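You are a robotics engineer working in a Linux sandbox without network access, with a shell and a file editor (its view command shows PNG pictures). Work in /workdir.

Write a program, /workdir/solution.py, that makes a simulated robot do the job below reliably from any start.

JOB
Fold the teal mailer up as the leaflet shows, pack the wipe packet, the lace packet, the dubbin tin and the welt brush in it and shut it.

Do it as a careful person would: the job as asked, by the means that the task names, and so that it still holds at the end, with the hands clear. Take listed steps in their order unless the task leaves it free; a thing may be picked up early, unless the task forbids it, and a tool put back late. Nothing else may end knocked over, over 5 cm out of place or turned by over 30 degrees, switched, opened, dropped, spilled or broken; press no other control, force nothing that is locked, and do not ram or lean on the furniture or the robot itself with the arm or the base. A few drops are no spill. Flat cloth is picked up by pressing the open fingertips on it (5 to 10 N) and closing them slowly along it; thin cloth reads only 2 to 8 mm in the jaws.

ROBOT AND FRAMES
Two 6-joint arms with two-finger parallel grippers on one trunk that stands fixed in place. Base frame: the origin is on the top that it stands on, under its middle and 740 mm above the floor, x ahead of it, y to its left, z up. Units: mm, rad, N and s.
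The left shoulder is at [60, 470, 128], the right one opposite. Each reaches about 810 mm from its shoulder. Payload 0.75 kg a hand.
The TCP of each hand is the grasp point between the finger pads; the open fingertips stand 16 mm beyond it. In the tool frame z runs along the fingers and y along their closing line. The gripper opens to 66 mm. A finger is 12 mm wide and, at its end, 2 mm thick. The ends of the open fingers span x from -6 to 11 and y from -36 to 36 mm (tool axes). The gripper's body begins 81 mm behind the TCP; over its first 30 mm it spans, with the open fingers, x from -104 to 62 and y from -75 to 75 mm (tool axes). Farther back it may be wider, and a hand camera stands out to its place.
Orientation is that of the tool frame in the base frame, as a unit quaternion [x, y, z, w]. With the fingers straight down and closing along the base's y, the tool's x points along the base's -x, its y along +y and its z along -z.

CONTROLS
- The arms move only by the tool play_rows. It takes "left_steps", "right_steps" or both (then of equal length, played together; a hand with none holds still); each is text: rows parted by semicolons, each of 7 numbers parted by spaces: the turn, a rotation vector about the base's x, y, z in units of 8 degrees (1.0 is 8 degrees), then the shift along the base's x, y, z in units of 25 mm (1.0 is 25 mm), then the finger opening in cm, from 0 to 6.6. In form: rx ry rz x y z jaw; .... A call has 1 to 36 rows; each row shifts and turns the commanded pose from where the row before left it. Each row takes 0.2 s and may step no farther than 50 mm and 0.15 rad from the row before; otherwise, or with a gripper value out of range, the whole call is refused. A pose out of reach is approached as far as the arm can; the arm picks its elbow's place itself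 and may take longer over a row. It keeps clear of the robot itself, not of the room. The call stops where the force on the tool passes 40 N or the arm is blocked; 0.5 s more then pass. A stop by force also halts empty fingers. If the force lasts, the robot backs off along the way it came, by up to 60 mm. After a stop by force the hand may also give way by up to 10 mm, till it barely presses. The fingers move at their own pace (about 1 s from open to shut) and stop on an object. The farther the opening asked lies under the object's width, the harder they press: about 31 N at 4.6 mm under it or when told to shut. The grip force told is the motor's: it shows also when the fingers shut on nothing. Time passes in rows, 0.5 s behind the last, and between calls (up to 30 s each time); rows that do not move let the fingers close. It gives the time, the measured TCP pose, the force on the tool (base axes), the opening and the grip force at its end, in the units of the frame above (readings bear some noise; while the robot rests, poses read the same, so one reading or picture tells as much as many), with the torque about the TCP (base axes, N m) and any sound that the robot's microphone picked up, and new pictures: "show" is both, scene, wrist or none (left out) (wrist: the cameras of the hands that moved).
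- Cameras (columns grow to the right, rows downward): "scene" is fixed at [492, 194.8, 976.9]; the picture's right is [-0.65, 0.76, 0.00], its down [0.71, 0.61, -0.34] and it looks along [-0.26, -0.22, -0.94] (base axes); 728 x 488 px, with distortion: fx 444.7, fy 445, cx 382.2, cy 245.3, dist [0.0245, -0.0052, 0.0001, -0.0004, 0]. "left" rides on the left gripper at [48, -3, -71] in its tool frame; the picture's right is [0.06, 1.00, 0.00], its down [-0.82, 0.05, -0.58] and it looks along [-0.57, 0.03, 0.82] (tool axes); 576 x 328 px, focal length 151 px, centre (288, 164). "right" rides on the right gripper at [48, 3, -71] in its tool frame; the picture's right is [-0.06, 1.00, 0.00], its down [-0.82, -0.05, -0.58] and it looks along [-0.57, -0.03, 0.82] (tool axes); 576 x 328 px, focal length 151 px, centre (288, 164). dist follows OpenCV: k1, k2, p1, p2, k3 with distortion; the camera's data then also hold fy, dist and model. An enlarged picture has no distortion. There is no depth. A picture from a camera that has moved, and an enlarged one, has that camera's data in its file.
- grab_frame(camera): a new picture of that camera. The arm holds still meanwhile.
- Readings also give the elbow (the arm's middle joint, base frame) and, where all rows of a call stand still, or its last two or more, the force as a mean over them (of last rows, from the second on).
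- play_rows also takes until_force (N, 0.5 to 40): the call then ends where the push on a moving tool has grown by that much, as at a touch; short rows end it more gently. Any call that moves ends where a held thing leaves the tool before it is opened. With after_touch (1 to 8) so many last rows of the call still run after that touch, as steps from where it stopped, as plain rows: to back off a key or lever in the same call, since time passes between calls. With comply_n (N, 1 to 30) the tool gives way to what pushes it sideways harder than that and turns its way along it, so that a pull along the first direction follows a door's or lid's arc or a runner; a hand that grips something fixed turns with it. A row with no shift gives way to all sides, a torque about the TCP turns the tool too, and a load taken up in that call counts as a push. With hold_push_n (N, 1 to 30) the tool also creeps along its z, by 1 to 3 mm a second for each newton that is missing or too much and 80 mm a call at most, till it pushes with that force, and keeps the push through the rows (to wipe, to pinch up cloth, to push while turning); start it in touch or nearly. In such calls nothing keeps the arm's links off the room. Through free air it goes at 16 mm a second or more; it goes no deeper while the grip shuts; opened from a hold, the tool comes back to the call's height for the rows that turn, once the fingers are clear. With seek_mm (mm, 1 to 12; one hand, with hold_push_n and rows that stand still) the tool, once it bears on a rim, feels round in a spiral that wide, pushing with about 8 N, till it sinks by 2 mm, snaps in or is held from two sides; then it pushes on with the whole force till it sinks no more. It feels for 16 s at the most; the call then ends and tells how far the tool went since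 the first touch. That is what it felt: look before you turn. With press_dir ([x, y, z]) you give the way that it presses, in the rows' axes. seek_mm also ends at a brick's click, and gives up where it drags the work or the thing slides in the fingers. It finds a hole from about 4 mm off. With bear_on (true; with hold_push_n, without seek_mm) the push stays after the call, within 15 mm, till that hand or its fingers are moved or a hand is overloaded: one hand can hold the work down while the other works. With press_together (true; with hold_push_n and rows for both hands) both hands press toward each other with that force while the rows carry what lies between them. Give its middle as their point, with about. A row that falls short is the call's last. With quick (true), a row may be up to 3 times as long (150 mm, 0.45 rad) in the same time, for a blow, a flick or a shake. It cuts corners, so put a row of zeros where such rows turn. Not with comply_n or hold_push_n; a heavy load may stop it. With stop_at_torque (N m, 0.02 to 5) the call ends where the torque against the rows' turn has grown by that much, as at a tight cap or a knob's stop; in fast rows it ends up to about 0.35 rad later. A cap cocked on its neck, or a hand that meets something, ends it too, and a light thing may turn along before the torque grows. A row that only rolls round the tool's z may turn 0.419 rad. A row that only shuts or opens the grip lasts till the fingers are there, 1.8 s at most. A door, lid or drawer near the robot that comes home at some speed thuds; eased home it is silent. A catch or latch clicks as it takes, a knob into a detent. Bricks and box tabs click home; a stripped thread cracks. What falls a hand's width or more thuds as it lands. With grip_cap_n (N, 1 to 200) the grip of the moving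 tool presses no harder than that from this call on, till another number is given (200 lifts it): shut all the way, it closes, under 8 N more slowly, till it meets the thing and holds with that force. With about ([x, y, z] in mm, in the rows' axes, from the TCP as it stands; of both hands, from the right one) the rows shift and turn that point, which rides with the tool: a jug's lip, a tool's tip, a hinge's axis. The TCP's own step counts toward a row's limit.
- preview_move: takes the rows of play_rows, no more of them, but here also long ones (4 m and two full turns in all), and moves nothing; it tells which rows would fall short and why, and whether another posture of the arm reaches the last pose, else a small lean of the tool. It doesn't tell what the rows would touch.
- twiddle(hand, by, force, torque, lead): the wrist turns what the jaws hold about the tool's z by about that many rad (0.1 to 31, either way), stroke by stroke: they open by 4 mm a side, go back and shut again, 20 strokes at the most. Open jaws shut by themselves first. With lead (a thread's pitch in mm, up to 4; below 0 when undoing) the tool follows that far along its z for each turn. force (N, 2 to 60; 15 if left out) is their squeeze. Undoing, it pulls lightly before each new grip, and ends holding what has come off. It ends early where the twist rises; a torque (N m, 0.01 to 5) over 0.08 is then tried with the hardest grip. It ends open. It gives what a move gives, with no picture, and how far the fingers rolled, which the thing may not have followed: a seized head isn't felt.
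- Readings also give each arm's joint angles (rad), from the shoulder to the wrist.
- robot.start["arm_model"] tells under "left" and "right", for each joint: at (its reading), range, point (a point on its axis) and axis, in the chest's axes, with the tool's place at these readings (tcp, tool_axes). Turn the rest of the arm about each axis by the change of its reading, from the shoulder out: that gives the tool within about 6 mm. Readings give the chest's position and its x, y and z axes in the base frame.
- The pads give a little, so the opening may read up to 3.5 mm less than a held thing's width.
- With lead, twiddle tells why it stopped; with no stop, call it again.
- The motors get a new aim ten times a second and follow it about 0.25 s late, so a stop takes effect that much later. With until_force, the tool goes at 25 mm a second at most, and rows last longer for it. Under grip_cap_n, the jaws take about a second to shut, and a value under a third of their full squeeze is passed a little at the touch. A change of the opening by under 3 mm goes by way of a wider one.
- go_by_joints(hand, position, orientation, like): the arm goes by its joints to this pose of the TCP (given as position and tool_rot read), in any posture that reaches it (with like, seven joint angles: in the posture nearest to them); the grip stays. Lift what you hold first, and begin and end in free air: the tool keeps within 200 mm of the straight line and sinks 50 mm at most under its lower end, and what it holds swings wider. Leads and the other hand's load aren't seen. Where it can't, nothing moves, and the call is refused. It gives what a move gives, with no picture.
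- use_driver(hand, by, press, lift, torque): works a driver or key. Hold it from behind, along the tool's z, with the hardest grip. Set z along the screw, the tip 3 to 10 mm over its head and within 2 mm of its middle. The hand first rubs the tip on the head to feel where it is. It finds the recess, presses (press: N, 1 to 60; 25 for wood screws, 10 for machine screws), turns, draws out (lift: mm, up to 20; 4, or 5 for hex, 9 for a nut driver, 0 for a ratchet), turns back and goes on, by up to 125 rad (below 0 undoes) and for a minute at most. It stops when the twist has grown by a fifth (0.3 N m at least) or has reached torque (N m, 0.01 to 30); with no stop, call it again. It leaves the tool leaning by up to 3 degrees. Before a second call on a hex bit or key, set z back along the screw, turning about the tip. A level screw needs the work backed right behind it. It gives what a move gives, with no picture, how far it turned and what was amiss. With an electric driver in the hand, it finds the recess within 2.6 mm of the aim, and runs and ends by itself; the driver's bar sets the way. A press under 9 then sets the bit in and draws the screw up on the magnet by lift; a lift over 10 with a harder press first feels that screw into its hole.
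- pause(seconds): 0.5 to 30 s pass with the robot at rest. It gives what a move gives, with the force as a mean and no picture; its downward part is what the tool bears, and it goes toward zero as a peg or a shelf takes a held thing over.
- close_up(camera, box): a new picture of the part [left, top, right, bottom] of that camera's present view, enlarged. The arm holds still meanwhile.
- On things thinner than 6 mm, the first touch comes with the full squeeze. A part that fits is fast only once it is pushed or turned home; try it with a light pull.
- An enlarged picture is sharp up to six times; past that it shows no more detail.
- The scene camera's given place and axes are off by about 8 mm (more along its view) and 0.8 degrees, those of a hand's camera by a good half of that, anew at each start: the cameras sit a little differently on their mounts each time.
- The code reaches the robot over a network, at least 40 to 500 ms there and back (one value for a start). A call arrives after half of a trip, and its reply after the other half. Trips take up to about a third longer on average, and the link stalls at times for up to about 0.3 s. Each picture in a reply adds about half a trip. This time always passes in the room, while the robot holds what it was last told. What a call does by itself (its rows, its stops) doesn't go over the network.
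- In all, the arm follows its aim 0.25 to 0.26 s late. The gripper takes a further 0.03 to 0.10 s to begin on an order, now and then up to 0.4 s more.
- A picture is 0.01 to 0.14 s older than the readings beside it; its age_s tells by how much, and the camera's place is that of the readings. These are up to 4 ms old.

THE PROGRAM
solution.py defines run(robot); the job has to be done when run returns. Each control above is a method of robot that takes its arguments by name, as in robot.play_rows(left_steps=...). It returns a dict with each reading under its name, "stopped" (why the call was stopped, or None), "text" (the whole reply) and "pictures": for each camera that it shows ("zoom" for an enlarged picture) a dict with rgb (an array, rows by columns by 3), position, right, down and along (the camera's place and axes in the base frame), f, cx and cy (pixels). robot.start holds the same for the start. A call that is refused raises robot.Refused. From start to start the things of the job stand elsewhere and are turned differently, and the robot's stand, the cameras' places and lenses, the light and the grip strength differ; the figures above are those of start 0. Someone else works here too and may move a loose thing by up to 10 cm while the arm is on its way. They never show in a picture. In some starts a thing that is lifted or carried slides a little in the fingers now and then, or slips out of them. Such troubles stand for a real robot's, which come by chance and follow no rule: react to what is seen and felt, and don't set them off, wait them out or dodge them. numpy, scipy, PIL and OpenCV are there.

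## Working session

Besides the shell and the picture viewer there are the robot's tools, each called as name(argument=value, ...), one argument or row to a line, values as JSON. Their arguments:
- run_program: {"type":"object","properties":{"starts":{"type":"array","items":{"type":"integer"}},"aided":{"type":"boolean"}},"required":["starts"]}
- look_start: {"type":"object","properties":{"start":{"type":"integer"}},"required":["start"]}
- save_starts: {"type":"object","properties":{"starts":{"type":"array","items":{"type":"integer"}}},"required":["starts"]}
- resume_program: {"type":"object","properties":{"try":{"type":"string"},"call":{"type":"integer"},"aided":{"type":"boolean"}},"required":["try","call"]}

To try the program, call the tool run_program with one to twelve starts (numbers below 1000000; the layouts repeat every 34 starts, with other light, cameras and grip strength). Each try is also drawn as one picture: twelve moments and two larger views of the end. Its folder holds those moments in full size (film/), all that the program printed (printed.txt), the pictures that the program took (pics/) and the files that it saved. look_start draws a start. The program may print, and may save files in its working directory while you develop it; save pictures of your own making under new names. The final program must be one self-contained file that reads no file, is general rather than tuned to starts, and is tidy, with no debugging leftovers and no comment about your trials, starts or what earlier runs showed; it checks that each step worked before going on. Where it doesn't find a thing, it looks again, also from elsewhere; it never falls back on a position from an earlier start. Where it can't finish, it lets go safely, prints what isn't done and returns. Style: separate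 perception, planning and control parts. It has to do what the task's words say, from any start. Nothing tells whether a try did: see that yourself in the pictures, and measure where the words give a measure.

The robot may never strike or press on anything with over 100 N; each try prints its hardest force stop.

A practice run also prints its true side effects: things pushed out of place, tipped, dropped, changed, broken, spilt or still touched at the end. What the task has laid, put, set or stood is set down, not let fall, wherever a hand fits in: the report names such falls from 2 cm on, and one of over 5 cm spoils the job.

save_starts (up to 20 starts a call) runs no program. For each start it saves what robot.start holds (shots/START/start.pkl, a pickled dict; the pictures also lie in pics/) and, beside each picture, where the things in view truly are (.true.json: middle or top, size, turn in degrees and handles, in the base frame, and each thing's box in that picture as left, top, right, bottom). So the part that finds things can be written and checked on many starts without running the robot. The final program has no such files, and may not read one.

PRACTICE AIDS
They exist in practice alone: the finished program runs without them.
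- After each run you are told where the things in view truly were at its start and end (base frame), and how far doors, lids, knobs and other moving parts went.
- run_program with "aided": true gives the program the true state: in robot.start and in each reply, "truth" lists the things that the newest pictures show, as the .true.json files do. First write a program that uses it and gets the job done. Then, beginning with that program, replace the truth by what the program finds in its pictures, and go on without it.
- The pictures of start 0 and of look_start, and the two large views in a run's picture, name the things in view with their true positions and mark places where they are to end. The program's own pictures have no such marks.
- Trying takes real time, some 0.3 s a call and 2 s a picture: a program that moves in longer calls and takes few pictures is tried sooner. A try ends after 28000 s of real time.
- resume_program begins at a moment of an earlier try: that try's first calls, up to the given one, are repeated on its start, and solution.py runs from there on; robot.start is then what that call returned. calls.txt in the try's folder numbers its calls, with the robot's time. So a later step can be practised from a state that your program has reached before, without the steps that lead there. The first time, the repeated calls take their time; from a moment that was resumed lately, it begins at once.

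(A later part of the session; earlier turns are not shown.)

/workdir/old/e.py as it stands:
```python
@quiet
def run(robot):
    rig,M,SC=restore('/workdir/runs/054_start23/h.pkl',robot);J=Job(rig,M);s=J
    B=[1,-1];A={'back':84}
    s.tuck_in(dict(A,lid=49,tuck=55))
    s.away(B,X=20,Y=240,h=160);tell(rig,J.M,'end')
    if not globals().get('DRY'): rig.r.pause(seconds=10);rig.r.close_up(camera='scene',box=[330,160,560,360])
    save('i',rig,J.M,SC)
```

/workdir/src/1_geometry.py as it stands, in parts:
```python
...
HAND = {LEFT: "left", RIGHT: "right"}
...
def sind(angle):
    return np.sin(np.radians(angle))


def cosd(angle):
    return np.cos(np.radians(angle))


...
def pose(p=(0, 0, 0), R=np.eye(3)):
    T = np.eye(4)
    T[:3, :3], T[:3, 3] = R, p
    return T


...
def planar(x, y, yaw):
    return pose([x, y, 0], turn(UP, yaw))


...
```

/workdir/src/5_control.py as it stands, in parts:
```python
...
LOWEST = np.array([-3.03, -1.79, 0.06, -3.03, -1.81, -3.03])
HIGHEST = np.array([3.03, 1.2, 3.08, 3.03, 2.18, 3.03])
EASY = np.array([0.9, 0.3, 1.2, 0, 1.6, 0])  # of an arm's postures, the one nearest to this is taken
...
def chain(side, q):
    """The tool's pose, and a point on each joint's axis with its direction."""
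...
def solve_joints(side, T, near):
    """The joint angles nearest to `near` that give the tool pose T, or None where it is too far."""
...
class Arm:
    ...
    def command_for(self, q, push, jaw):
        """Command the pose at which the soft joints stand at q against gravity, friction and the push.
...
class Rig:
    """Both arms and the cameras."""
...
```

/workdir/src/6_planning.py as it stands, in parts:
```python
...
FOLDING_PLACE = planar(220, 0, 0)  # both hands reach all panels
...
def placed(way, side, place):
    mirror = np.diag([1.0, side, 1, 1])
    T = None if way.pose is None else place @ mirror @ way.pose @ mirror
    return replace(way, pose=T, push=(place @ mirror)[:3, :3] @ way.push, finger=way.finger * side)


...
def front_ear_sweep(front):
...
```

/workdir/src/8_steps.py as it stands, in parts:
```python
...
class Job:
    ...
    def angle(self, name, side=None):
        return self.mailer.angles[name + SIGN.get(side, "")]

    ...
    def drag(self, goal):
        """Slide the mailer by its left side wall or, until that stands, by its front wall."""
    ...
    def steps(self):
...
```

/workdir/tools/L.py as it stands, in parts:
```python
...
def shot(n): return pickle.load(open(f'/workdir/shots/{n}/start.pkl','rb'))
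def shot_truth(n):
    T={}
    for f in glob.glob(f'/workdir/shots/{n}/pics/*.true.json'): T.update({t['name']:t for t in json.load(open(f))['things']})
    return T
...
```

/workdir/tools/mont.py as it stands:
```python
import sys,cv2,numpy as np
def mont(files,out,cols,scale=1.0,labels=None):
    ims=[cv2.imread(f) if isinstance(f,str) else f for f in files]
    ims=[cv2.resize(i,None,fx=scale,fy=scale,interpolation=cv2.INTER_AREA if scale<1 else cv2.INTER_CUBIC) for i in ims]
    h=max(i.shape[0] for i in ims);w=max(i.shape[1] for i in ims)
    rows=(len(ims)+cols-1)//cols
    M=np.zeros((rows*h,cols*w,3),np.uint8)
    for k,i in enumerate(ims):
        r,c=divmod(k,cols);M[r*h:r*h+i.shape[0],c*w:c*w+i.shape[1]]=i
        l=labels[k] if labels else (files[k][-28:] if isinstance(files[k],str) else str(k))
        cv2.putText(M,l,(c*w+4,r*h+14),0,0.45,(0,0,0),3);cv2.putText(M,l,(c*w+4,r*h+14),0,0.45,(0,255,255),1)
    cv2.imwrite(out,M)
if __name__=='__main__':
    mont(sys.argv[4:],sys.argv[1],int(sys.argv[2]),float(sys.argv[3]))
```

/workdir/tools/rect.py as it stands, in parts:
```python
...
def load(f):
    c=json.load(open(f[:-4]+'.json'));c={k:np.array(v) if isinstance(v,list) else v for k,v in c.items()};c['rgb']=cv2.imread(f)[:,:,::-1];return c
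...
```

```bash
cd /workdir && sed -n 290,560p src/8_steps.py
```

```text
        raise Trouble("the inner wall did not come down")

    def seat_tabs(self, side, clicks):
        """Bear down on the squeezed side, whose inner wall creeps down, until this many clicks have been heard."""
        self.go(side, [on_side_wall(0, 20, push=-18 * UP, rows=3)])
        for _ in range(8):
            if self.rig.clicks < clicks:
                self.rig.wait(3)
        self.go(side, [on_side_wall(0, 20, rows=2)])

    def roll_side(self, side):
        """Roll a creased side over the ears until both its tabs take; the other hand holds the box."""
        clicks = self.rig.clicks + 2
        ready, roll = rolling_side()
        self.go(side, ready, settle=True)
        self.go(side, roll, speed=50, grip_cap_n=200)
        for _ in range(3):
            if self.rig.clicks < clicks:
                self.squeeze_side(side)
                self.seat_tabs(side, clicks)
        self.go(side, [on_side_wall(26, 20)], hold=2)
        self.go(side, [on_side_wall(26, 90)])
        self.let_go(-side, 26)
        self.away()
        self.look(side_shapes(side), anywhere("back", 40, 94, 3))
        expect(self.is_rolled(side), "the side sprang open")

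    def roll_first_side(self):
        self.look(side_shapes(LEFT), anywhere("back", 0, 90, 3))
        if not self.is_rolled(LEFT):
            self.bring(RAISING_PLACE, 6)
            self.raise_back_wall()
            self.roll_side(LEFT)

    def roll_second_side(self):
        self.look(side_shapes(RIGHT))
        if not self.is_rolled(RIGHT):
            self.bring(ROLLING_PLACE, 25, 9)
            self.take_side_wall(LEFT)
            self.go(LEFT, [Way(push=-12 * UP, rows=2)])
            self.look()
            self.roll_side(RIGHT)

    # ---- packing

    def space_for(self, thing):
        """The space of the hand on whose side a thing lies."""
        others = [other.outline() for other in self.loose if other is not thing and other.place is not None]
        floor = put(self.mailer.place, np.c_[PANELS["floor"].outline, np.zeros(4)])
        return Space(self.rig.arm[LEFT if thing.place[1, 3] > 0 else RIGHT], others + [floor], OPEN_LID if self.is_rolled(LEFT) else MAST)

    def find_again(self, thing, side):
        near, thing.place = thing.place, None
        thing.place = self.lookout.sight(thing, side, near, 110)
        expect(thing.place is not None, f"the {thing.name} is not where it was")

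    def hover(self, thing, side, frame):
        """Bring the open hand over a thing, and see from there just where it lies."""
        self.rise(side, HOVER_HEIGHT)
        self.rig.move({side: [over(frame, HOVER_HEIGHT, 66, swing=True), over(frame, 40)]})
        self.rig.settle([side])
        self.find_again(thing, side)

    def draw_out(self, thing, space):
        """Slide a thing to where the hand can take it."""
        side = space.arm.side
        frame, step = space.draw(thing)
        self.hover(thing, side, frame)
        if np.linalg.norm(thing.place[:3, 3] - frame[:3, 3]) < 20:
            ready, draw = drawing(thing, pose(thing.place[:3, 3], frame[:3, :3]), step)
            self.rig.move({side: ready})
            self.rig.settle([side])
            self.rig.move({side: draw})
            self.find_again(thing, side)

    def approach(self, thing, space):
        """Get over a thing; returns the frame to take it in."""
        for _ in range(8):
            options = space.grips(thing)
            if not options:
                self.draw_out(thing, space)
                continue
            self.hover(thing, space.arm.side, options[0])
            for frame in thing.frames():
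                if is_near(frame, options[0], 20, 7) and space.reaches(frame, -4):
                    return frame
        raise Trouble(f"the {thing.name} does not keep its place")

    def pick_up(self, thing):
        """Take a thing from the table and lift it a little; returns the space of the hand, and the frame it was taken in."""
        self.lookout.find_things([thing])
        space = self.space_for(thing)
        arm, side = space.arm, space.arm.side
        frame = self.approach(thing, space)
        self.rig.move({side: [over(frame, 24, min(66, thing.size[1] + 24))]})
        self.rig.settle([side])
        thing.place = None
        self.rig.move({side: [over(frame, 0)]}, speed=50)
        expect(arm.lag()[2] > -6, f"the fingers came down on the {thing.name}")
        self.rig.move({side: [Way(jaw=0)]}, hold=3, grip_cap_n=200)
        expect(-6 < arm.width - thing.size[1] < 3, f"the fingers missed the {thing.name}")
        self.rig.move({side: [over(frame, CARRY_HEIGHT)]}, speed=80)
        return space, frame

    def set_down(self, thing, side, place):
        expect(self.rig.arm[side].width > thing.size[1] - 6, f"the {thing.name} slipped out")
        self.rig.move({side: [over(place, 8)]}, speed=60)
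        self.rig.settle([side], 1.5)
        self.rig.move({side: [over(place, -1.5, speed=30), Way(jaw=min(66, thing.size[1] + 9))]}, hold=3)
        self.rig.move({side: [over(place, 40), over(place, HOVER_HEIGHT, 66)]}, speed=80)
        expect(self.lookout.sight(thing, side, place, 15) is not None, f"the {thing.name} does not lie where it was put")
        thing.place = place

    def search_box(self, thing):
        """A thing that has slipped from the hand may have fallen into the box."""
        for stack in STACKS:
            if thing.place is None:
                above = self.mailer.place @ stack
                self.rig.move({LEFT: [over(above, 95, 66, swing=True)]})
                thing.place = self.lookout.sight_in_box(thing, LEFT)
        self.away(LEFT)

    def pack(self, thing):
        self.look()
        self.bring(SHUTTING_PLACE, 12, 4)
        if thing.place is None:
            self.search_box(thing)
        if thing.place is None or thing.place[2, 3] < CARD:
            space, frame = self.pick_up(thing)
            side, place = space.arm.side, self.mailer.place @ packing_place(thing, self.packed)
            far, near = (self.mailer.place @ planar(0, Y * side, 0) for Y in (250, 160))
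            self.rig.move({side: space.carrying(frame, far) + [over(near, 80), over(place, 80 - place[2, 3])]})
            self.set_down(thing, side, place)
            self.away(side)
        self.loose.remove(thing)
        self.packed.append(replace(thing, place=inverse(self.mailer.place) @ thing.place))

    # ---- shutting

    def crease_tuck(self):
        self.look(tuck_shapes())
        if self.angle("tuck") < 42:
            self.bring(SHUTTING_PLACE, 12, 4)
            self.take_side_wall(LEFT, 30)
            self.go(LEFT, [Way(push=-15 * UP, rows=2)])
            self.look()
            angles, start = self.mailer.angles, self.angle("tuck")
            self.grasp(RIGHT, [beside_tuck(angles), on_tuck(angles, start, 40)], 0.3, 6)
            self.go(RIGHT, [on_tuck(angles, tuck) for tuck in (*np.linspace(start, 120, 7)[1:], 120, 90, 60)], spin=0.5)
            self.go(RIGHT, [on_tuck(angles, 60, 30)], hold=2)
            self.go(RIGHT, [on_tuck(angles, 60, 30, 60)])
            self.let_go(LEFT, 30)
            self.away()
            self.look(tuck_shapes())
            expect(self.angle("tuck") >= 42, "the tuck flap sprang back")

    def wings_are_in(self):
        wings = (anywhere("wing" + sign, 0, 55, 5) + [{"wing" + sign: 88}] for sign in SIGN.values())
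        self.look(anywhere("lid", 0, 75, 2), *wings)
        return self.angle("lid") > 35 and min(self.angle("wing", side) for side in SIDES) > 75

    def fold_wings(self):
        """Crease the lid by its flat wings, fold these, and lower the lid until they stand inside the side walls."""
        if self.wings_are_in():
            return
        self.bring(SHUTTING_PLACE, 7, 3)
        angles, lid = dict(self.mailer.angles), self.angle("lid")
        wing = {side: self.angle("wing", side) for side in SIDES}
        self.go(SIDES, lambda side: [beside_wing(dict(angles, **{"wing+": wing[side]})), on_wing(angles, wing[side], lid, 40)], settle=True)
        self.go(SIDES, [Way(jaw=0)], hold=4, grip_cap_n=200)
        expect(all(arm.width > 0.3 for arm in self.rig.arm.values()), "the fingers missed a wing")
        if lid < 30:
            stages = [(0, a, 4) for a in (20, 35, 50, 65, 76, 84, 84)] + [(0, 70, 2), (0, 55, 2), (5, 40, 2), (20, 28, 2), (45, 22, 2)]
            self.go(SIDES, [on_wing(angles, wing, lid, down=down) for wing, lid, down in stages], spin=0.5)
        self.go(SIDES, [on_wing(angles, wing, 20, down=3) for wing in (60, 72, 84, 90, 95)], spin=0.5)
        self.go(SIDES, [on_wing(angles, 95, lid, down=3) for lid in (27, 34, 41, 47)], spin=0.4)
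        self.go(SIDES, [on_wing(angles, 90, 47, rows=2), on_wing(angles, 90, 47, 14)], hold=3)
        self.go(SIDES, [on_wing(angles, *p) for p in ((90, 46, 14, 20), (90, 42, 14, 45), (50, 30, 14, 80))])
        self.away()
        expect(self.wings_are_in(), "the wings are not inside")

    def lead_tuck_in(self):
        """Lower the lid, and bend the tuck flap so far that it passes behind the front wall."""
        angles, lid = self.mailer.angles, self.angle("lid")
        self.go(RIGHT, [astride_tuck(angles, lid, angles["tuck"], 50, swing=True), astride_tuck(angles, lid, angles["tuck"], 6)], settle=True)
        stages = ((0, angles["tuck"]), (50, 68), (52, 80), (55, 92), (58, 102), (61, 108), (66, 108), (71, 106), (76, 103), (79, 100))
        self.rig.follow(RIGHT, [placed(astride_tuck(angles, max(lid, low), tuck), RIGHT, self.mailer.place) for low, tuck in stages])
        self.go(RIGHT, [pressing_lid(angles, 79, 3, dip=60, jaw=38, rows=4)], speed=50)

    def press_lid(self):
        """Press the lid a little harder each time, until the fingertip tells that it lies level with the walls."""
        angles = self.mailer.angles
        level = 180 - angles["back"]
        self.go(RIGHT, [pressing_lid(angles, 82, 2, rows=4)], speed=50)
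        for force in range(0, 15, 2):
            self.go(RIGHT, [pressing_lid(angles, level, force, 3, rows=2)], speed=30)
            if self.rig.arm[RIGHT].lag()[2] > -1.5:
                break
        expect(self.rig.arm[RIGHT].lag()[2] > -4, "the lid does not go all the way down")
        self.go(RIGHT, [pressing_lid(angles, level, height=70)])

    def shut_lid(self):
        """The left hand stands behind the box, so that it cannot slide away from the right one."""
        self.look(lid_shapes())
        tucked = self.angle("lid") > 76
        if self.angle("lid") < 35:
            self.fold_wings()
        angles = self.mailer.angles
        approach, press = backstop()
        self.go(LEFT, approach, settle=True)
        self.go(LEFT, press)
        if tucked:
            self.go(RIGHT, [pressing_lid(angles, 80, height=60, swing=True), pressing_lid(angles, 80, height=8)], settle=True)
        else:
            self.lead_tuck_in()
        self.press_lid()
        self.go(LEFT, [self.shifted(LEFT, (-3, 0, 4), rows=2), self.shifted(LEFT, (-12, 20, 20)), self.shifted(LEFT, (-15, 70, 90))])
        self.away()
        self.rig.wait(5)
        self.look(lid_shapes())
        expect(self.angle("back") + self.angle("lid") > 172, "the lid sprang open")

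    def steps(self):
        yield "find the blank", self.survey
        yield "make room", self.clear_space
        yield "slide the blank between the hands", self.centre_blank
        for side in SIDES:
            yield f"fold the {HAND[side]} back ear", partial(self.fold_back_ear, side)
        yield "fold the front wall", self.fold_front_wall
        for side in SIDES:
            yield f"fold the {HAND[side]} front ear", partial(self.fold_front_ear, side)
        yield "crease the left side", partial(self.crease_side, LEFT)
        yield "raise the back wall and roll the left side in", self.roll_first_side
        yield "crease the right side", partial(self.crease_side, RIGHT)
        yield "roll the right side in", self.roll_second_side
        for thing in list(self.loose):
            yield f"pack the {thing.name}", partial(self.pack, thing)
        yield "fold the tuck flap", self.crease_tuck
        yield "fold the wings in", self.fold_wings
        yield "shut the lid", self.shut_lid


TRIES = 4


def attempt(job, title, step):
    for _ in range(TRIES):
        try:
            step()
            return True
        except Trouble as trouble:
            print(f"{title}: {trouble}")
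            job.retreat()
    return False


def run(robot):
    job = Job(robot)
    steps = list(job.steps())
    for done, (title, step) in enumerate(steps):
        if not attempt(job, title, step):
            print("Not done:", "; ".join(title for title, _ in steps[done:]))
            return
    print("The mailer is folded, packed and shut.")
```

```bash
cd /workdir && cat src/7_lookout.py; ls tools dev; cat tools/L.py; cat tools/dry.py | head -120
```

```text
# ======================================================================================
# Looking: the cameras at work
# ======================================================================================

BLANK_BOUNDS = np.array([[x, y, 0] for x in (-290, 130) for y in (-230, 230)])
GOOD_AGREEMENT, LEAST_AGREEMENT = 0.55, 0.28
GOOD_LIKENESS, LEAST_LIKENESS = 0.5, 0.3


class Lookout:
    """Keeps track of the mailer and the things."""

    def __init__(self, rig):
        self.rig = rig
        self.mailer = Mailer()

    def find_blank(self):
        self.mailer.place = planar(260, 25, 0)
        view = self.rig.view()
        expect(self.mailer.search(view, 156, 45) > 0.4, "the blank is not in sight")
        self.mailer.refine([view], 8, {})

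    def calibrate(self):
        """Learn the errors of both arms and of all cameras, and the blank's true place, from views of the blank."""
        rig, place, ahead = self.rig, self.mailer.place, 90
        sightings = []
        for ways in calibration_ways(place):
            ways = {side: [way] for side, way in ways.items() if rig.arm[side].posture(way.pose) is not None}
            if ways:
                rig.move(ways, speed=200)
            for side in ways:
                seen, fit = fit_camera(rig.view(side), place, ahead, [14] * 3 + [0.08] * 3, 30)
                if fit.inliers > 60:
                    spread = fit.covariance + np.diag([0.3] * 3 + [0.002] * 3) ** 2
                    sightings.append((side, rig.arm[side].q, inverse(place) @ seen, np.linalg.inv(np.linalg.cholesky(spread))))

        def split(x):
            left, right, shift = np.split(x, [len(ERROR_SIGMA), 2 * len(ERROR_SIGMA)])
            return {LEFT: left, RIGHT: right}, place @ planar(*shift)

        def residuals(x):
            errors, blank = split(x)
            gaps = [(weight, inverse(blank @ seen) @ rig.arm[side].camera(q, errors[side]) @ pose([0, 0, ahead]))
                    for side, q, seen, weight in sightings]
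            return np.concatenate([weight @ np.r_[gap[:3, 3], rotvec(gap[:3, :3])] for weight, gap in gaps])

        fewest = min(sum(sighting[0] == side for sighting in sightings) for side in SIDES)
        expect(fewest >= 5, "the hands' cameras saw too little of the blank")
        sigma = np.r_[ERROR_SIGMA, ERROR_SIGMA, 15, 15, 0.02]
        x = np.zeros(len(sigma))
        for scale in (30, 5, 2.5):
            x, misfit, _ = robust_step(residuals, x, sigma, scale)
        expect(np.mean(np.abs(misfit) > 3) <= 0.1, "the views of the blank disagree")
        errors, self.mailer.place = split(x)
        for side, arm in rig.arm.items():
            arm.errors = errors[side]
            arm.goal = arm.true(arm.aim)

    def calibrate_scene(self):
        rig, place = self.rig, self.mailer.place
        rig.move(outlook(230, 330), speed=200)
        rig.scene_correction = np.eye(4)
        view = rig.view(points=put(place, BLANK_BOUNDS * 1.1))
        told, apparent = view.pose, Mailer(place)
        apparent.search(view, 36, 0)
        apparent.refine([view], 8, {})
        view.pose = place @ inverse(apparent.place) @ told
        seen, fit = fit_camera(view, place, 0, [10, 10, 18] + [0.015] * 3, 8)
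        expect(fit.inliers >= 80, "the scene camera saw too little of the blank")
        rig.scene_correction = seen @ inverse(told)

    def examine(self, mailer, doubts):
        """Fit a mailer's place and crease angles to enlarged pictures; returns how well these then bear it out."""
        views = [self.rig.view(side, mailer.bounds()) for side in (None, *SIDES)]
        names = [name for doubt in doubts for name in doubt[0]]
        mailer.refine(views, 18, {}, ~carried_by(names))
        for doubt in doubts:
            mailer.choose(views, doubt)
        yielding = [name for name, angle in mailer.angles.items() if abs(angle) > 20 and not name.startswith(("top", "inner"))]
        mailer.refine(views, 5, dict.fromkeys(yielding, 2) | dict.fromkeys(names, 5))
        return mailer.agreement(views)

    def look(self, *doubts):
        """Bring the mailer's place up to date, and the crease angles in doubt; a doubt lists the options for some of them."""
        mailer = self.mailer
        strayed = Mailer(mailer.place, mailer.angles)
        agreement = self.examine(mailer, doubts)
        if agreement < GOOD_AGREEMENT:
            strayed.search(self.rig.view(), 132, 40)
            if not is_near(strayed.place, mailer.place, 8, 3):
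                there = self.examine(strayed, doubts)
                if there > agreement + 0.1:
                    agreement, mailer.place, mailer.angles = there, strayed.place, strayed.angles
        expect(agreement > LEAST_AGREEMENT, "the mailer does not look as expected")

    def find_things(self, things):
        """Look for those of the things whose place is unknown, from more and more places until each is clearly seen."""
        scores = {thing.name: LEAST_LIKENESS for thing in things if thing.place is None}
        for x, y in ((230, 330), (280, 130), (170, 230), (330, 330), (280, 450)):
            sought = [thing for thing in things if scores.get(thing.name, 1) < GOOD_LIKENESS]
            if sought:
                self.rig.move(outlook(x, y), speed=200)
                for view, thing in product([self.rig.view(side) for side in (None, *SIDES)], sought):
                    score, place = spot(thing, view, (-110, -620), (540, 620), self.mailer.place)
                    if score > scores[thing.name]:
                        scores[thing.name], thing.place = score, place
        for thing in things:
            expect(thing.place is not None, f"the {thing.name} is not in sight")

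    def sight(self, thing, side, near, within):
        """The thing's place as a hand's camera sees it, up to `within` mm from the place `near`; None if it is not there."""
        middle = near[:3, 3]
        view = self.rig.view(side, middle + np.array([[x, y, 10] for x in (-1, 1) for y in (-1, 1)]) * [within + 50, within + 50, 1])
        score, place = spot(thing, view, middle[:2] - within, middle[:2] + within, self.mailer.place, middle[2])
        return place if score > LEAST_LIKENESS else None

    def sight_in_box(self, thing, side):
        """The thing's place if a hand's camera sees it in the box, on the floor or on another thing."""
        box, view = self.mailer.place, self.rig.view(side)
        options = [spot(thing, view, box[:2, 3] - 100, box[:2, 3] + 100, box, ground) for ground in (CARD, CARD + 17)]
        score, place = max(options, key=lambda option: option[0])
        return place if score > LEAST_LIKENESS else None
dev:
e.py
hooks.py

tools:
L.py
a.py
a2.py
b.py
c.py
dry.py
e1.py
ed1.py
ed2.py
ed3.py
ed4.py
ed5.py
fric.py
lay.py
mast.py
mkset.py
mkset2.py
mont.py
rect.py
sag.py
sl
stiff.py
stiff2.py
stiff3.py
sub.py
t1.py
t2.py
t3.py
t4.py
t5.py
t6.py
t7.py
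t8.py
t9.py
t_col.py
t_colplot.py
t_false.py
t_find.py
t_look.py
t_replay.py
t_show.py
t_spot.py
t_wing.py
"""from L import * : the program's parts + helpers for offline tests"""
import sys,json,pickle,glob,time,os
sys.path[:0]=['/workdir','/workdir/tools']
for _f in sorted(glob.glob('/workdir/src/*.py')): exec(compile(open(_f).read(),_f,'exec'))
from mont import mont
np.set_printoptions(precision=1,suppress=True,linewidth=200)
def shot(n): return pickle.load(open(f'/workdir/shots/{n}/start.pkl','rb'))
def shot_truth(n):
    T={}
    for f in glob.glob(f'/workdir/shots/{n}/pics/*.true.json'): T.update({t['name']:t for t in json.load(open(f))['things']})
    return T
def load_pic(png):
    d=json.load(open(png[:-4]+'.json'));d['rgb']=cv2.imread(png)[...,::-1].copy();return d
def run_views(d):
    """views of a dev run, with their recorded poses"""
    D=pickle.load(open(d+'/views.pkl','rb'));files=[f for f in sorted(glob.glob(d+'/pics/*.png'),key=lambda f:int(os.path.basename(f).split('_')[0])) if '/000_' not in f]
    files=files[len(files)-len(D['views']):]
    for r,f in zip(D['views'],files): r['file']=f
    return D
def view_of(r):
    v=View(load_pic(r['file']));v.pose=r['pose'];return v
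"""dry run of the whole job on a kinematic stand-in: reach, wrist singularity, clearances. dry.py START [all]"""
from L import *
import L
from scipy.spatial import cKDTree
def box(x,y,z,st=8):
    g=np.stack(np.meshgrid(*[np.linspace(a,b,max(2,int((b-a)/st)+1)) for a,b in (x,y,z)],indexing='ij'),-1)
    m=np.ones(g.shape[:3],bool);m[1:-1,1:-1,1:-1]=False;return g[m]
BODY=np.r_[box((-22,22),(-76,76),(-103,-73)),box((40,60),(-9,9),(-95,-75)),box((-110,-60),(-24,24),(-140,-95)),box((-60,50),(-20,20),(-130,-90)),box((-25,25),(-32,32),(-200,-103))]
def fingers(j):
    P=[]
    for z in np.arange(16,-74,-6.):
        f=min(1,(16-z)/71);o=min(26,1.5+(16-z)*24/61);i=max(0,-z*7/60)
        for s in (1,-1): P+=[(x,s*(j/2+y),z) for x in np.linspace(-4-23*f,7+23*f,4) for y in (i,o)]
    return np.array(P)
DIST=[cv2.distanceTransform(np.uint8(CHART!=i),cv2.DIST_L2,3)/2 for i in range(len(PANELS))]
def clearance(P,angles):
    out={}
    for n,T,D in zip(PANELS,fold(angles),DIST):
        Q=put(inverse(T),P);c=np.clip(Q[:,:2]*2+650.5,0,1299).astype(int);out[n]=np.hypot(D[c[:,1],c[:,0]],np.maximum(0,np.abs(Q[:,2]-1.5)-1.5)).min()
    return out
n=int(sys.argv[1]);ALL=len(sys.argv)>2;S=shot(n);T=shot_truth(n)
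class Robot:
    start=S;Refused=KeyError
    def pause(s,**k): return S
job=Job(Robot());rig=job.rig;rig.take=lambda r:r;L.expect=lambda *a:None;trace=[];flag={}
def play(rows,**k):
    for row in zip(*rows.values()):
        for side,r in zip(rows,row): a=rig.arm[side];a.command_for(*r);a.q=a.aim;a.width=a.jaw
        trace.append({k:(a.q,a.jaw,k in rows) for k,a in rig.arm.items()})
def jump(side,q):
    a=rig.arm[side];q0=a.aim;flag['jump']=1;a.adrift=False
    play({side:[(q0+(q-q0)*t,np.zeros(4),a.jaw) for t in np.linspace(0,1,15)]})
rig.play=play;rig.jump=jump;_move=rig.move
def move(ways,**k):
    f=sys._getframe(1)
    while f.f_code.co_name in('go','grasp','take_front_wall','take_side_wall','follow'): f=f.f_back
    sw=any(w[0].swing for w in ways.values())
    if sw and max(map(len,ways.values()))>1: move2({s:w[:1] for s,w in ways.items()},f,1,**k);move2({s:w[1:] for s,w in ways.items()},f,0,**k)
    else: move2(ways,f,sw,**k)
def move2(ways,f,sw,**k):
    trace.clear();flag.clear();name=f'{f.f_code.co_name}:{f.f_lineno}'+(' swing' if sw else '')
    try: _move(ways,**k)
    except Trouble as t: print('  !!',name,t);return
    if not(sw or ALL or len(trace)>2): return
    gap=mast=low=base=1e3;elb=0;ex=0;near={};q4=[]
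    for t in trace[::1 if sw else 2]+trace[-1:]:
        P={}
        for s,(q,j,moving) in t.items():
            G=rig.arm[s].true(q);P[s]=put(G,np.r_[BODY,fingers(j)])
            if moving:
                e=chain(s,q)[1][2];elb=max(elb,abs(e[1]));ex=min(ex,e[0])
                hi=P[s][P[s][:,2]>45];mast=min(mast,np.hypot(*hi[:,:2].T).min()-42);low=min(low,P[s][:len(BODY) if not sw else None,2].min());q4.append(q[4])
                base=min(base,np.hypot(*(P[s][P[s][:,2]<200,:2]-shoulder(s)[:2]).T).min(initial=1e3)-70)
                if 1:
                    for p,d in clearance(put(inverse(job.mailer.place),P[s] if sw else P[s][:len(BODY)]),job.mailer.angles).items(): near[p]=min(near.get(p,1e3),d)
        gap=min(gap,cKDTree(P[1]).query(P[-1][::2])[0].min())
    w=[f'ELBOW {elb:.0f} {ex:.0f}']*int(elb>540 or ex<-40)+[f'gap {gap:.0f}']*int(gap<25)+[f'mast {mast:.0f}']*int(mast<30)+[f'base {base:.0f}']*int(base<25)+[f'low {low:.0f}']*int(low<35)+[f'q4 {min(q4):.2f}..{max(q4):.2f}']*int(min(q4)<.35 or max(q4)>2.1)+[f'{p} {d:.0f}' for p,d in near.items() if d<15]+list(flag)
    if w: print('  ',name,'+'.join(HAND[s][0] for s in ways),*w)
rig.move=move
A=job.mailer.angles;script=[]
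def look(*d):
    if script: A.update(script.pop(0))
job.look=look;eye=job.lookout
P0=lambda t,o=0:planar(*t['centre'][:2],np.radians(t['yaw']+o))
job.mailer.place=P0(T['teal mailer'],-90);where={t.name:P0(T[t.name]) for t in job.loose}
def find(things):
    for t in things:
        if t.place is None: rig.move(outlook(230,330));t.place=where[t.name]
eye.find_things=find
def sight(thing,side,near,within):
    if within==110 and flag2: where[thing.name]=flag2.pop()
    if within<50 and 1: where[thing.name]=near;print('    put',thing.name,near[:3,3])
    return where[thing.name]
eye.sight=sight;flag2=[];_dr=L.drawing
def dr(t,f,st): flag2.append(pose(st)@t.place);return _dr(t,f,st)
L.drawing=dr
def survey():
    for ways in calibration_ways(job.mailer.place): rig.move({s:[w] for s,w in ways.items()})
job.survey=survey
SC={3:[{},{'back ear+':22},{},{'back ear+':95}],4:[{},{'back ear-':22},{},{'back ear-':95}],5:[{},{'front':25},{},{'front':86,'front ear+':-40,'front ear-':-40}],6:[{},{'front ear+':95}],7:[{},{'front ear-':95}],
 8:[{},{'outer+':47,'top+':47,'inner+':5}],9:[{},{},{},{},{'back':80},{'back':87.5},{'outer+':90,'top+':82,'inner+':98,'back':85}],10:[{},{"outer-":47,'top-':47,'inner-':5}],11:[{},{},{"outer-":90,'top-':82,'inner-':98}],
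 16:[{},{},{'tuck':56}],17:[{},{'lid':47,'wing+':88,'wing-':88}],18:[{},{},{'lid':97,'tuck':82}]}
_away=job.away
def away(*a):
    if script and 'back' not in script[0]: A.update(script[0])
    _away(*a)
job.away=away
for t in job.loose: t.place=where[t.name]
for i,(title,step) in enumerate(job.steps()):
    if os.environ.get('ONLY') and i not in eval(os.environ['ONLY']):
        for u in SC.get(i,[]): A.update(u)
        job.mailer.place=SHUTTING_PLACE if i>=12 else ROLLING_PLACE if i>=10 else RAISING_PLACE if i>=9 else FOLDING_PLACE if i>=2 else job.mailer.place
        continue
    print(i,title);script[:]=SC.get(i,[])
    try: step()
    except Trouble as t: print('  !!!',t)
```

```bash
cd /workdir/tools && cat > t_reach.py <<'E'
from L import *
S=shot(100)
class Robot:
    start=S
rig=Rig(Robot())
np.set_printoptions(precision=2,suppress=True,linewidth=200)
def trace(side,ways,place):
    arm=rig.arm[side];out=[];q=None
    for w in ways:
        w=placed(w,side,place)
        if w.pose is None: continue
        q=solve_joints(side,w.pose,EASY if w.swing or q is None else q);out.append(q)
    return np.array(out)
for x,y,yaw in ((220,0,0),(205,-12,9),(205,-12,-9),(235,12,9),(205,12,9),(220,0,9)):
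    Q=trace(1,front_ear_sweep(84.5),planar(x,y,np.radians(yaw)))
    print(x,y,yaw,Q.min(0),Q.max(0))
print(LOWEST,HIGHEST)
print(trace(1,front_ear_sweep(84.5),planar(205,-12,np.radians(9))))
E
python3 t_reach.py; python3 - <<'E'
import pickle
S=pickle.load(open('/workdir/shots/100/start.pkl','rb'))
print([ (j['range']) for j in S['arm_model']['left']['joints']] if 'joints' in S['arm_model']['left'] else S['arm_model']['left'])
E
```

```text
220 0 0 [ 0.88  0.1   1.25 -0.2   0.84  2.36] [1.19 0.56 1.94 0.23 1.58 2.85]
205 -12 9 [ 0.95  0.07  1.37 -0.21  0.82  2.58] [1.26 0.5  1.98 0.24 1.54 3.08]
205 -12 -9 [ 0.92  0.16  1.1  -0.19  0.87  2.24] [1.21 0.64 1.85 0.23 1.64 2.7 ]
235 12 9 [ 0.85  0.05  1.39 -0.21  0.82  2.48] [1.17 0.49 2.01 0.24 1.53 3.  ]
205 12 9 [ 0.91  0.    1.48 -0.21  0.8   2.53] [1.24 0.43 2.06 0.24 1.5  3.07]
220 0 9 [ 0.9   0.06  1.38 -0.21  0.82  2.53] [1.21 0.49 1.99 0.24 1.53 3.04]
[-3.03 -1.79  0.06 -3.03 -1.81 -3.03] [3.03 1.2  3.08 3.03 2.18 3.03]
[[ 1.    0.43  1.37  0.    1.54  2.73]
 [ 1.    0.5   1.48  0.    1.37  2.73]
 [ 0.96  0.44  1.57  0.07  1.32  2.68]
 [ 0.95  0.37  1.67  0.13  1.25  2.63]
 [ 0.95  0.3   1.78  0.19  1.17  2.59]
 [ 0.97  0.24  1.87  0.22  1.08  2.58]
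 [ 1.01  0.19  1.94  0.24  0.98  2.6 ]
 [ 1.07  0.16  1.98  0.2   0.89  2.67]
 [ 1.13  0.16  1.98  0.13  0.84  2.78]
 [ 1.19  0.18  1.94  0.03  0.82  2.91]
 [ 1.23  0.23  1.87 -0.07  0.86  3.01]
 [ 1.25  0.3   1.77 -0.15  0.93  3.07]
 [ 1.25  0.37  1.67 -0.19  1.02  3.08]
 [ 1.24  0.43  1.56 -0.21  1.11  3.05]
 [ 1.24  0.43  1.56 -0.21  1.11  3.05]
 [ 1.24  0.43  1.56 -0.21  1.11  3.05]
 [ 1.24  0.41  1.6  -0.21  1.07  3.07]
 [ 1.26  0.36  1.68 -0.19  1.    3.08]
 [ 1.26  0.3   1.76 -0.16  0.94  3.08]
 [ 1.24  0.26  1.83 -0.11  0.88  3.04]
 [ 1.22  0.21  1.9  -0.04  0.84  2.98]
 [ 1.19  0.18  1.94  0.04  0.82  2.89]
 [ 1.14  0.16  1.97  0.11  0.83  2.8 ]
 [ 1.14  0.07  1.87  0.1   1.02  2.82]]
{'at': [0.91769, 0.33545, 0.0, 1.19119, 0.0, 1.63101, 0.91159], 'range': [[-3.05433, 3.05433], [-1.81514, 1.22173], [0.0, 0.0], [0.03491, 3.10669], [-3.05433, 3.05433], [-1.8326, 2.19911], [-3.05433, 3.05433]], 'point': [[60.0, 470.0, -48.0], [60.0, 470.0, 0.0], [60.0, 470.0, 0.0], [154.2, 346.9, 263.7], [275.6, 188.2, 272.5], [336.3, 108.9, 277.0], [335.3, 110.2, 172.2]], 'axis': [[0.0, 0.0, -1.0], [0.7942, 0.6077, 0.0], [0.0, 0.0, 0.0], [0.7942, 0.6077, 0.0], [-0.6071, 0.7934, -0.0441], [0.7942, 0.6077, 0.0], [0.0098, -0.0128, 0.9999]], 'slides': [False, False, False, False, False, False, False], 'tcp': [334.4, 111.5, 77.2], 'tool_axes': [[-0.9999, 0.0052, 0.009], [0.0053, 0.9999, 0.0128], [-0.009, 0.0128, -0.9999]]}
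```

```bash
cd /workdir/tools && cat > t_reach.py <<'E'
"""joint-limit margins of every step at the corners of its placement tolerance"""
from L import *
import L, collections
S=shot(100);T=shot_truth(100)
class Robot:
    start=S;Refused=KeyError
    def pause(s,**k): return S
L.expect=lambda *a:None
LO,HI=LOWEST.copy(),HIGHEST.copy();L.LOWEST=LO-.4;L.HIGHEST=HI+.4;L.ELBOW_ROOM=600
SC={3:[{},{'back ear+':22},{},{'back ear+':95}],4:[{},{'back ear-':22},{},{'back ear-':95}],5:[{},{'front':25},{},{'front':86,'front ear+':-40,'front ear-':-40}],6:[{},{'front ear+':95}],7:[{},{'front ear-':95}],
 8:[{},{'outer+':47,'top+':47,'inner+':5}],9:[{},{},{},{'back':80},{'back':87.5},{'outer+':90,'top+':82,'inner+':98,'back':85}],10:[{},{"outer-":47,'top-':47,'inner-':5}],11:[{},{},{"outer-":90,'top-':82,'inner-':98}],
 16:[{},{},{'tuck':56}],17:[{},{'lid':47,'wing+':88,'wing-':88}],18:[{},{},{'lid':97,'tuck':82}]}
worst=collections.defaultdict(lambda:(9,None))
def one(head,ys):
    job=Job(Robot());rig=job.rig;rig.take=lambda r:r;now=[0]
    def note(kind,v):
        f=sys._getframe(2)
        while f.f_code.co_name in('go','move','grasp','follow','jump','settle','play'): f=f.f_back
        k=(now[0],f.f_code.co_name,f.f_lineno,kind)
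        if v<worst[k][0]: worst[k]=(v,(head,ys))
    def play(rows,jumping=False,**k):
        for row in zip(*rows.values()):
            for side,r in zip(rows,row):
                a=rig.arm[side];a.command_for(*r);q=a.q=a.aim;a.width=min(a.jaw,10)
                for j in range(6): note(f'{HAND[side]} q{j}',min(q[j]-LO[j],HI[j]-q[j]))
                if not jumping: note(f'{HAND[side]} singular',abs(q[4])-.15);note(f'{HAND[side]} elbow',(548-abs(chain(side,q)[1][2][1]))/300+.05)
    def jump(side,q): rig.arm[side].adrift=False;play({side:[(q,np.zeros(4),rig.arm[side].jaw)]},True)
    rig.play=play;rig.jump=jump;rig.settle=lambda *a:None
    A=job.mailer.angles;script=[]
    def look(*d):
        if script: A.update(script.pop(0))
    job.look=look
    def bring(goal,distance=9,degrees=3):
        n=list(script)
        if job.angle('front')>60: job.drag(goal)
        script[:]=n
        d=max(distance,12) if distance>7 else distance
        job.mailer.place=pose([d*cosd(head),d*sind(head),0])@goal@planar(0,0,np.radians(ys*max(degrees,5)))
    job.bring=bring;job.mailer.place=FOLDING_PLACE
    for i,(title,step) in enumerate(job.steps()):
        if i not in SC: continue
        script[:]=SC[i];now[0]=i
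        try: step()
        except Trouble as t: print('  !!!',i,head,ys,t)
        for u in SC[i]: A.update(u)
for head in range(0,360,60):
    for ys in (-1,1): one(head,ys)
for k,(v,at_) in sorted(worst.items()):
    if v<0.09: print(k,round(v,3),at_)
E
time python3 t_reach.py
```

```text
  !!! 5 0 -1 the left hand cannot reach [385.  17. 106.]
  !!! 5 300 -1 the left hand cannot reach [373.  -5. 106.]
(3, 'fold_back_ear', 169, 'left q4') 0.082 (300, 1)
(3, 'fold_back_ear', 170, 'left q4') 0.064 (300, 1)
(3, 'fold_back_ear', 175, 'right q5') 0.002 (180, -1)
(3, 'rise', 62, 'right q5') 0.001 (180, -1)
(4, 'fold_back_ear', 169, 'right q4') 0.082 (60, -1)
(4, 'fold_back_ear', 170, 'right q4') 0.064 (60, -1)
(4, 'fold_back_ear', 175, 'left q5') 0.002 (180, 1)
(4, 'rise', 62, 'left q5') 0.001 (180, 1)
(6, 'fold_front_ear', 224, 'left q5') -0.079 (180, 1)
(7, 'fold_front_ear', 224, 'right q5') -0.079 (180, -1)
(9, 'rise', 62, 'right q4') 0.085 (60, 1)
(17, 'fold_wings', 458, 'left q4') 0.044 (0, -1)
(17, 'fold_wings', 458, 'right q4') 0.044 (0, 1)
(17, 'fold_wings', 459, 'left q4') 0.044 (0, -1)
(17, 'fold_wings', 459, 'right q4') 0.044 (0, 1)
(17, 'fold_wings', 465, 'left q4') -0.02 (0, -1)
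(17, 'fold_wings', 465, 'right q4') -0.02 (0, 1)
(17, 'fold_wings', 466, 'left q4') 0.003 (0, -1)
(17, 'fold_wings', 466, 'right q4') 0.003 (0, 1)
(17, 'fold_wings', 467, 'left q4') -0.053 (0, -1)
(17, 'fold_wings', 467, 'right q4') -0.053 (0, 1)
(18, 'away', 66, 'left elbow') 0.057 (60, -1)
(18, 'rise', 62, 'left elbow') 0.078 (60, -1)
real	2m38.212s
user	2m37.481s
sys	0m0.232s
```

```bash
cd /workdir && cat dev/hooks.py | head -120; cat dev/e.py; grep -vE "^ " runs/075_start222/log.txt | cut -c1-200 | head -50
```

```text
# ---- dev hooks (never in the final file)
import pickle,os,time,sys,builtins,traceback,json
np.set_printoptions(precision=1,suppress=True,linewidth=200)
DEV=dict(views=[],told={},truth={},log=None,last={})
def note(*a): builtins.print(*a,file=DEV['log'],flush=True)
def vs(v,d=0): return '('+' '.join('%.*f'%(d,x) for x in v)+')'
def short(n): return n.replace('front ','f').replace('back ','b')
def true_angles(things):
    A={}
    for t in things:
        if 'now' in t and t['name'].startswith('teal mailer '):
            n=t['name'][12:];sd='+' if 'right' in n else '-' if 'left' in n else ''
            n=n.replace('right ','').replace('left ','').replace(' wall','').replace('wall ','').replace('lid w','w').replace(' flap','')
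            A[n+sd]=t['now']
    return A
def true_place():
    m=DEV['truth'].get('teal mailer')
    return None if m is None else planar(*m['centre'][:2],np.radians((m['yaw']-90+90)%180-90))
def place_error(P):
    T=true_place()
    return '' if T is None else 'err'+vs([*(P[:2,3]-T[:2,3]),np.degrees(yaw_of(P)-yaw_of(T))],1)
class Spy:
    def __init__(s,robot): s._r=robot;s.start=robot.start;s.Refused=robot.Refused;s._took(robot.start)
    def _took(s,r):
        if 'time_s' in r: DEV['last']=r
        for t in r.get('truth',[]): DEV['truth'][t['name']]=t
        DEV['fresh']=r.get('truth',[])
        if r.get('stopped'): note('  STOP',r['stopped'][:70])
        if r.get('heard'): note('  HEARD',r['heard'])
        return r
    def __getattr__(s,n):
        f=getattr(s._r,n)
        return (lambda *a,**k:s._took(f(*a,**k))) if callable(f) else f
def calls(): return DEV['robot']._r._n-1+DEV.get('base',0)
def tell(rig,place,msg,sides=SIDES):
    r=DEV['last'];s=f"{msg} #{calls()} t{r['time_s']:.0f}";Mi=inverse(place)
    for k in sides:
        a=rig.arm[k];s+=f" {a.name[0]}{vs(put(Mi,a.tip()))} e{vs(Mi[:3,:3]@-a.lag())} F{vs(Mi[:3,:3]@r[a.name+'_ft_force'])} w{a.width:.0f}"
    m=DEV['truth'].get('teal mailer')
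    if m:
        key=(*m['centre'],m['yaw'],m['tilt'])
        if key!=DEV.get('mkey'): s+=f" | {vs(m['centre'])} {m['yaw']-90:.0f} {m['tilt'] or ''}"
        DEV['mkey']=key
    ch={n:v for n,v in true_angles(DEV['truth'].values()).items() if abs(v-DEV['told'].get(n,0))>1.5};DEV['told'].update(ch)
    note(s,*[f"{short(n)}={v:.0f}" for n,v in sorted(ch.items())])
_view=Rig.view
def _spied_view(self,side=None,points=None):
    v=_view(self,side,points);v.index=len(DEV['views'])
    DEV['views'].append(dict(side=side,pose=v.pose,call=calls(),by=sys._getframe(1).f_code.co_name,truth=dict(DEV['truth']),fresh=[t['name'] for t in DEV['fresh']],
        tool={k:(a.true(),a.width) for k,a in self.arm.items()}))
    return v
Rig.view=_spied_view
def dev(main):
    def run(robot):
        DEV['log']=open('log.txt','w');DEV['robot']=spy=Spy(robot);globals()['print']=note;t0=time.time()
        try: main(spy)
        except Exception: note("\n".join(l[:170] for l in traceback.format_exc().splitlines()[-9:] if "^^" not in l and "~~" not in l))
        note('END t=%.0f real=%.0f cpu=%.0f'%(DEV['last']['time_s'],time.time()-t0,time.process_time()))
        pickle.dump({k:DEV.get(k) for k in ('views','looks')},open('views.pkl','wb'));DEV['log'].close()
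    return run
def start_number(): return int(os.getcwd().split('start')[-1])
_go=Job.go
def _spied_go(self,sides,ways,**k):
    DEV['job']=self
    try: _go(self,sides,ways,**k)
    finally:
        f=sys._getframe(1)
        if f.f_code.co_name not in ('away','let_go'):
            tell(self.rig,self.mailer.place,f' {f.f_code.co_name[:12]}:{f.f_lineno}',np.atleast_1d(sides).tolist())
Job.go=_spied_go
_follow=Rig.follow
def _spied_follow(self,side,ways,**k):
    for w in ways: _follow(self,side,[w],**k);tell(self,DEV['job'].mailer.place,'  follow'+vs(self.arm[side].push[:3]),[side])
Rig.follow=_spied_follow
_look=Lookout.look
def _spied_look(self,*doubts):
    m=self.mailer;rec=dict(place=m.place,angles=dict(m.angles),doubts=doubts,first=len(DEV['views']));DEV.setdefault('looks',[]).append(rec);t0=time.process_time()
    try: _look(self,*doubts)
    finally:
        rec['last']=len(DEV['views']);T=true_angles(DEV['truth'].values());names=[n for d in doubts for n in d[0]]
        note(f" LOOK{len(DEV['looks'])-1} #{calls()}",vs([*m.place[:2,3],np.degrees(yaw_of(m.place))]),place_error(m.place),'agree %.2f'%DEV.get('agree',0),
             *[f"{short(n)}={m.angles[n]:.0f}/{T.get(n,-999):.0f}" for n in PANELS if n in names or abs(m.angles[n]-T.get(n,0))>5],'cpu%.0f'%(time.process_time()-t0))
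Lookout.look=_spied_look
_agree=Mailer.agreement
def _spied_agree(self,*a): DEV['agree']=_agree(self,*a);return DEV['agree']
Mailer.agreement=_spied_agree
_spot=spot
def spot(thing,view,*a):
    sc,P=_spot(thing,view,*a);t=DEV['truth'].get(thing.name)
    note(f' SPOT v{view.index}',thing.name,'%.2f'%sc,vs(P[:3,3]),'true '+vs(t['centre'])+f" dyaw {(np.degrees(yaw_of(P))-t['yaw']+90)%180-90:.0f} tilt {t['tilt']}" if t else '');return sc,P
def save_state(job,i):
    lens={n:{k:v for k,v in vars(l).items() if k not in ('image','teal')} for n,l in job.rig.lens.items()}
    pickle.dump(dict(step=i,call=calls(),arms={k:vars(a) for k,a in job.rig.arm.items()},lens=lens,corr=job.rig.scene_correction,mailer=vars(job.mailer),
        loose={t.name:t.place for t in job.loose},packed={t.name:t.place for t in job.packed},truth=DEV['truth']),open(f'state{i}.pkl','wb'))
def load_state(path,robot):
    S=pickle.load(open(path,'rb'));job=Job.__new__(Job);rig=job.rig=Rig.__new__(Rig);rig.robot=robot;rig.clicks=0;rig.scene_correction=S['corr'];rig.arm={};rig.lens={}
    for k,d in S['arms'].items(): rig.arm[k]=Arm.__new__(Arm);vars(rig.arm[k]).update(d)
    for k,d in S['lens'].items(): rig.lens[k]=View.__new__(View);vars(rig.lens[k]).update(d)
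    job.lookout=Lookout(rig);job.mailer,job.look=job.lookout.mailer,job.lookout.look;vars(job.mailer).update(S['mailer'])
    if 'things' in S: S['packed']={n:inverse(job.mailer.place)@p for n,p in S['things'].items() if n not in S['loose']};S['loose']={n:S['things'][n] for n in S['loose']}
    job.loose,job.packed=([replace(t,place=S[k][t.name]) for t in things_to_pack() if t.name in S[k]] for k in ('loose','packed'))
    for n,l in rig.lens.items():
        if not hasattr(l,'table'): l.table=np.array([0.26,-0.25,4.8])
    DEV['base']=S['call'];DEV['truth']={**S['truth'],**DEV['truth']}
    return job,S['step']
def whole(robot,state=None,until=99,tries=None):
    job,first=load_state(state,robot) if state else (Job(robot),0);DEV['job']=job
    if tries: globals()['TRIES']=tries
    steps=list(job.steps());steps[12:12]=[('',None)]*len(job.packed)
    for i,(title,step) in enumerate(steps):
        if first<=i<until:
            save_state(job,i);note(f"STEP {i} {title} #{calls()} t{DEV['last']['time_s']:.0f}")
            if not attempt(job,title,step): note('GAVE UP at',i,title);return job
    save_state(job,min(until,i+1));note('DONE #%d'%calls(),*[f"{short(n)}={v:.0f}" for n,v in sorted(true_angles(DEV['truth'].values()).items())]);return job
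def fine(job,msg,side):
    A=true_angles(DEV['truth'].values());a=job.rig.arm[side];r=DEV['last'];g=SIGN[side]
    note(msg,'t%.0f'%r['time_s'],vs([A[n+g] for n in ('outer','top','inner')],1),'w%.1f g%.0f'%(a.width,r[a.name+'_grasp_force']),'z%.1f'%a.tip()[2],'F'+vs(r[a.name+'_ft_force']))
@dev
def run(robot): whole(robot,tries=4)
STEP 0 find the blank #0 t0
STEP 1 make room #29 t47
STEP 2 slide the blank between the hands #84 t126
STEP 3 fold the left back ear #103 t158
STEP 4 fold the right back ear #133 t214
STEP 5 fold the front wall #167 t273
STEP 6 fold the left front ear #214 t352
STEP 7 fold the right front ear #233 t387
STEP 8 crease the left side #249 t420
STEP 9 raise the back wall and roll the left side in #276 t468
STEP 10 crease the right side #355 t590
STEP 11 roll the right side in #402 t661
STEP 12 pack the wipe packet #438 t728
STEP 13 pack the lace packet #481 t787
pack the lace packet: stopped in row 17 (left hand): the held thing left the tool; the commanded pose is now the measured one
STEP 14 pack the dubbin tin #552 t886
STEP 15 pack the welt brush #575 t916
STEP 16 fold the tuck flap #598 t950
STEP 17 fold the wings in #629 t996
STEP 18 shut the lid #647 t1034
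DONE #685 back=84 bear+=90 bear-=90 front=86 fear+=90 fear-=90 inner+=91 inner-=91 lid=96 outer+=90 outer-=90 top+=88 top-=88 tuck=83 wing+=89 wing-=89
END t=1096 real=2005 cpu=110
```

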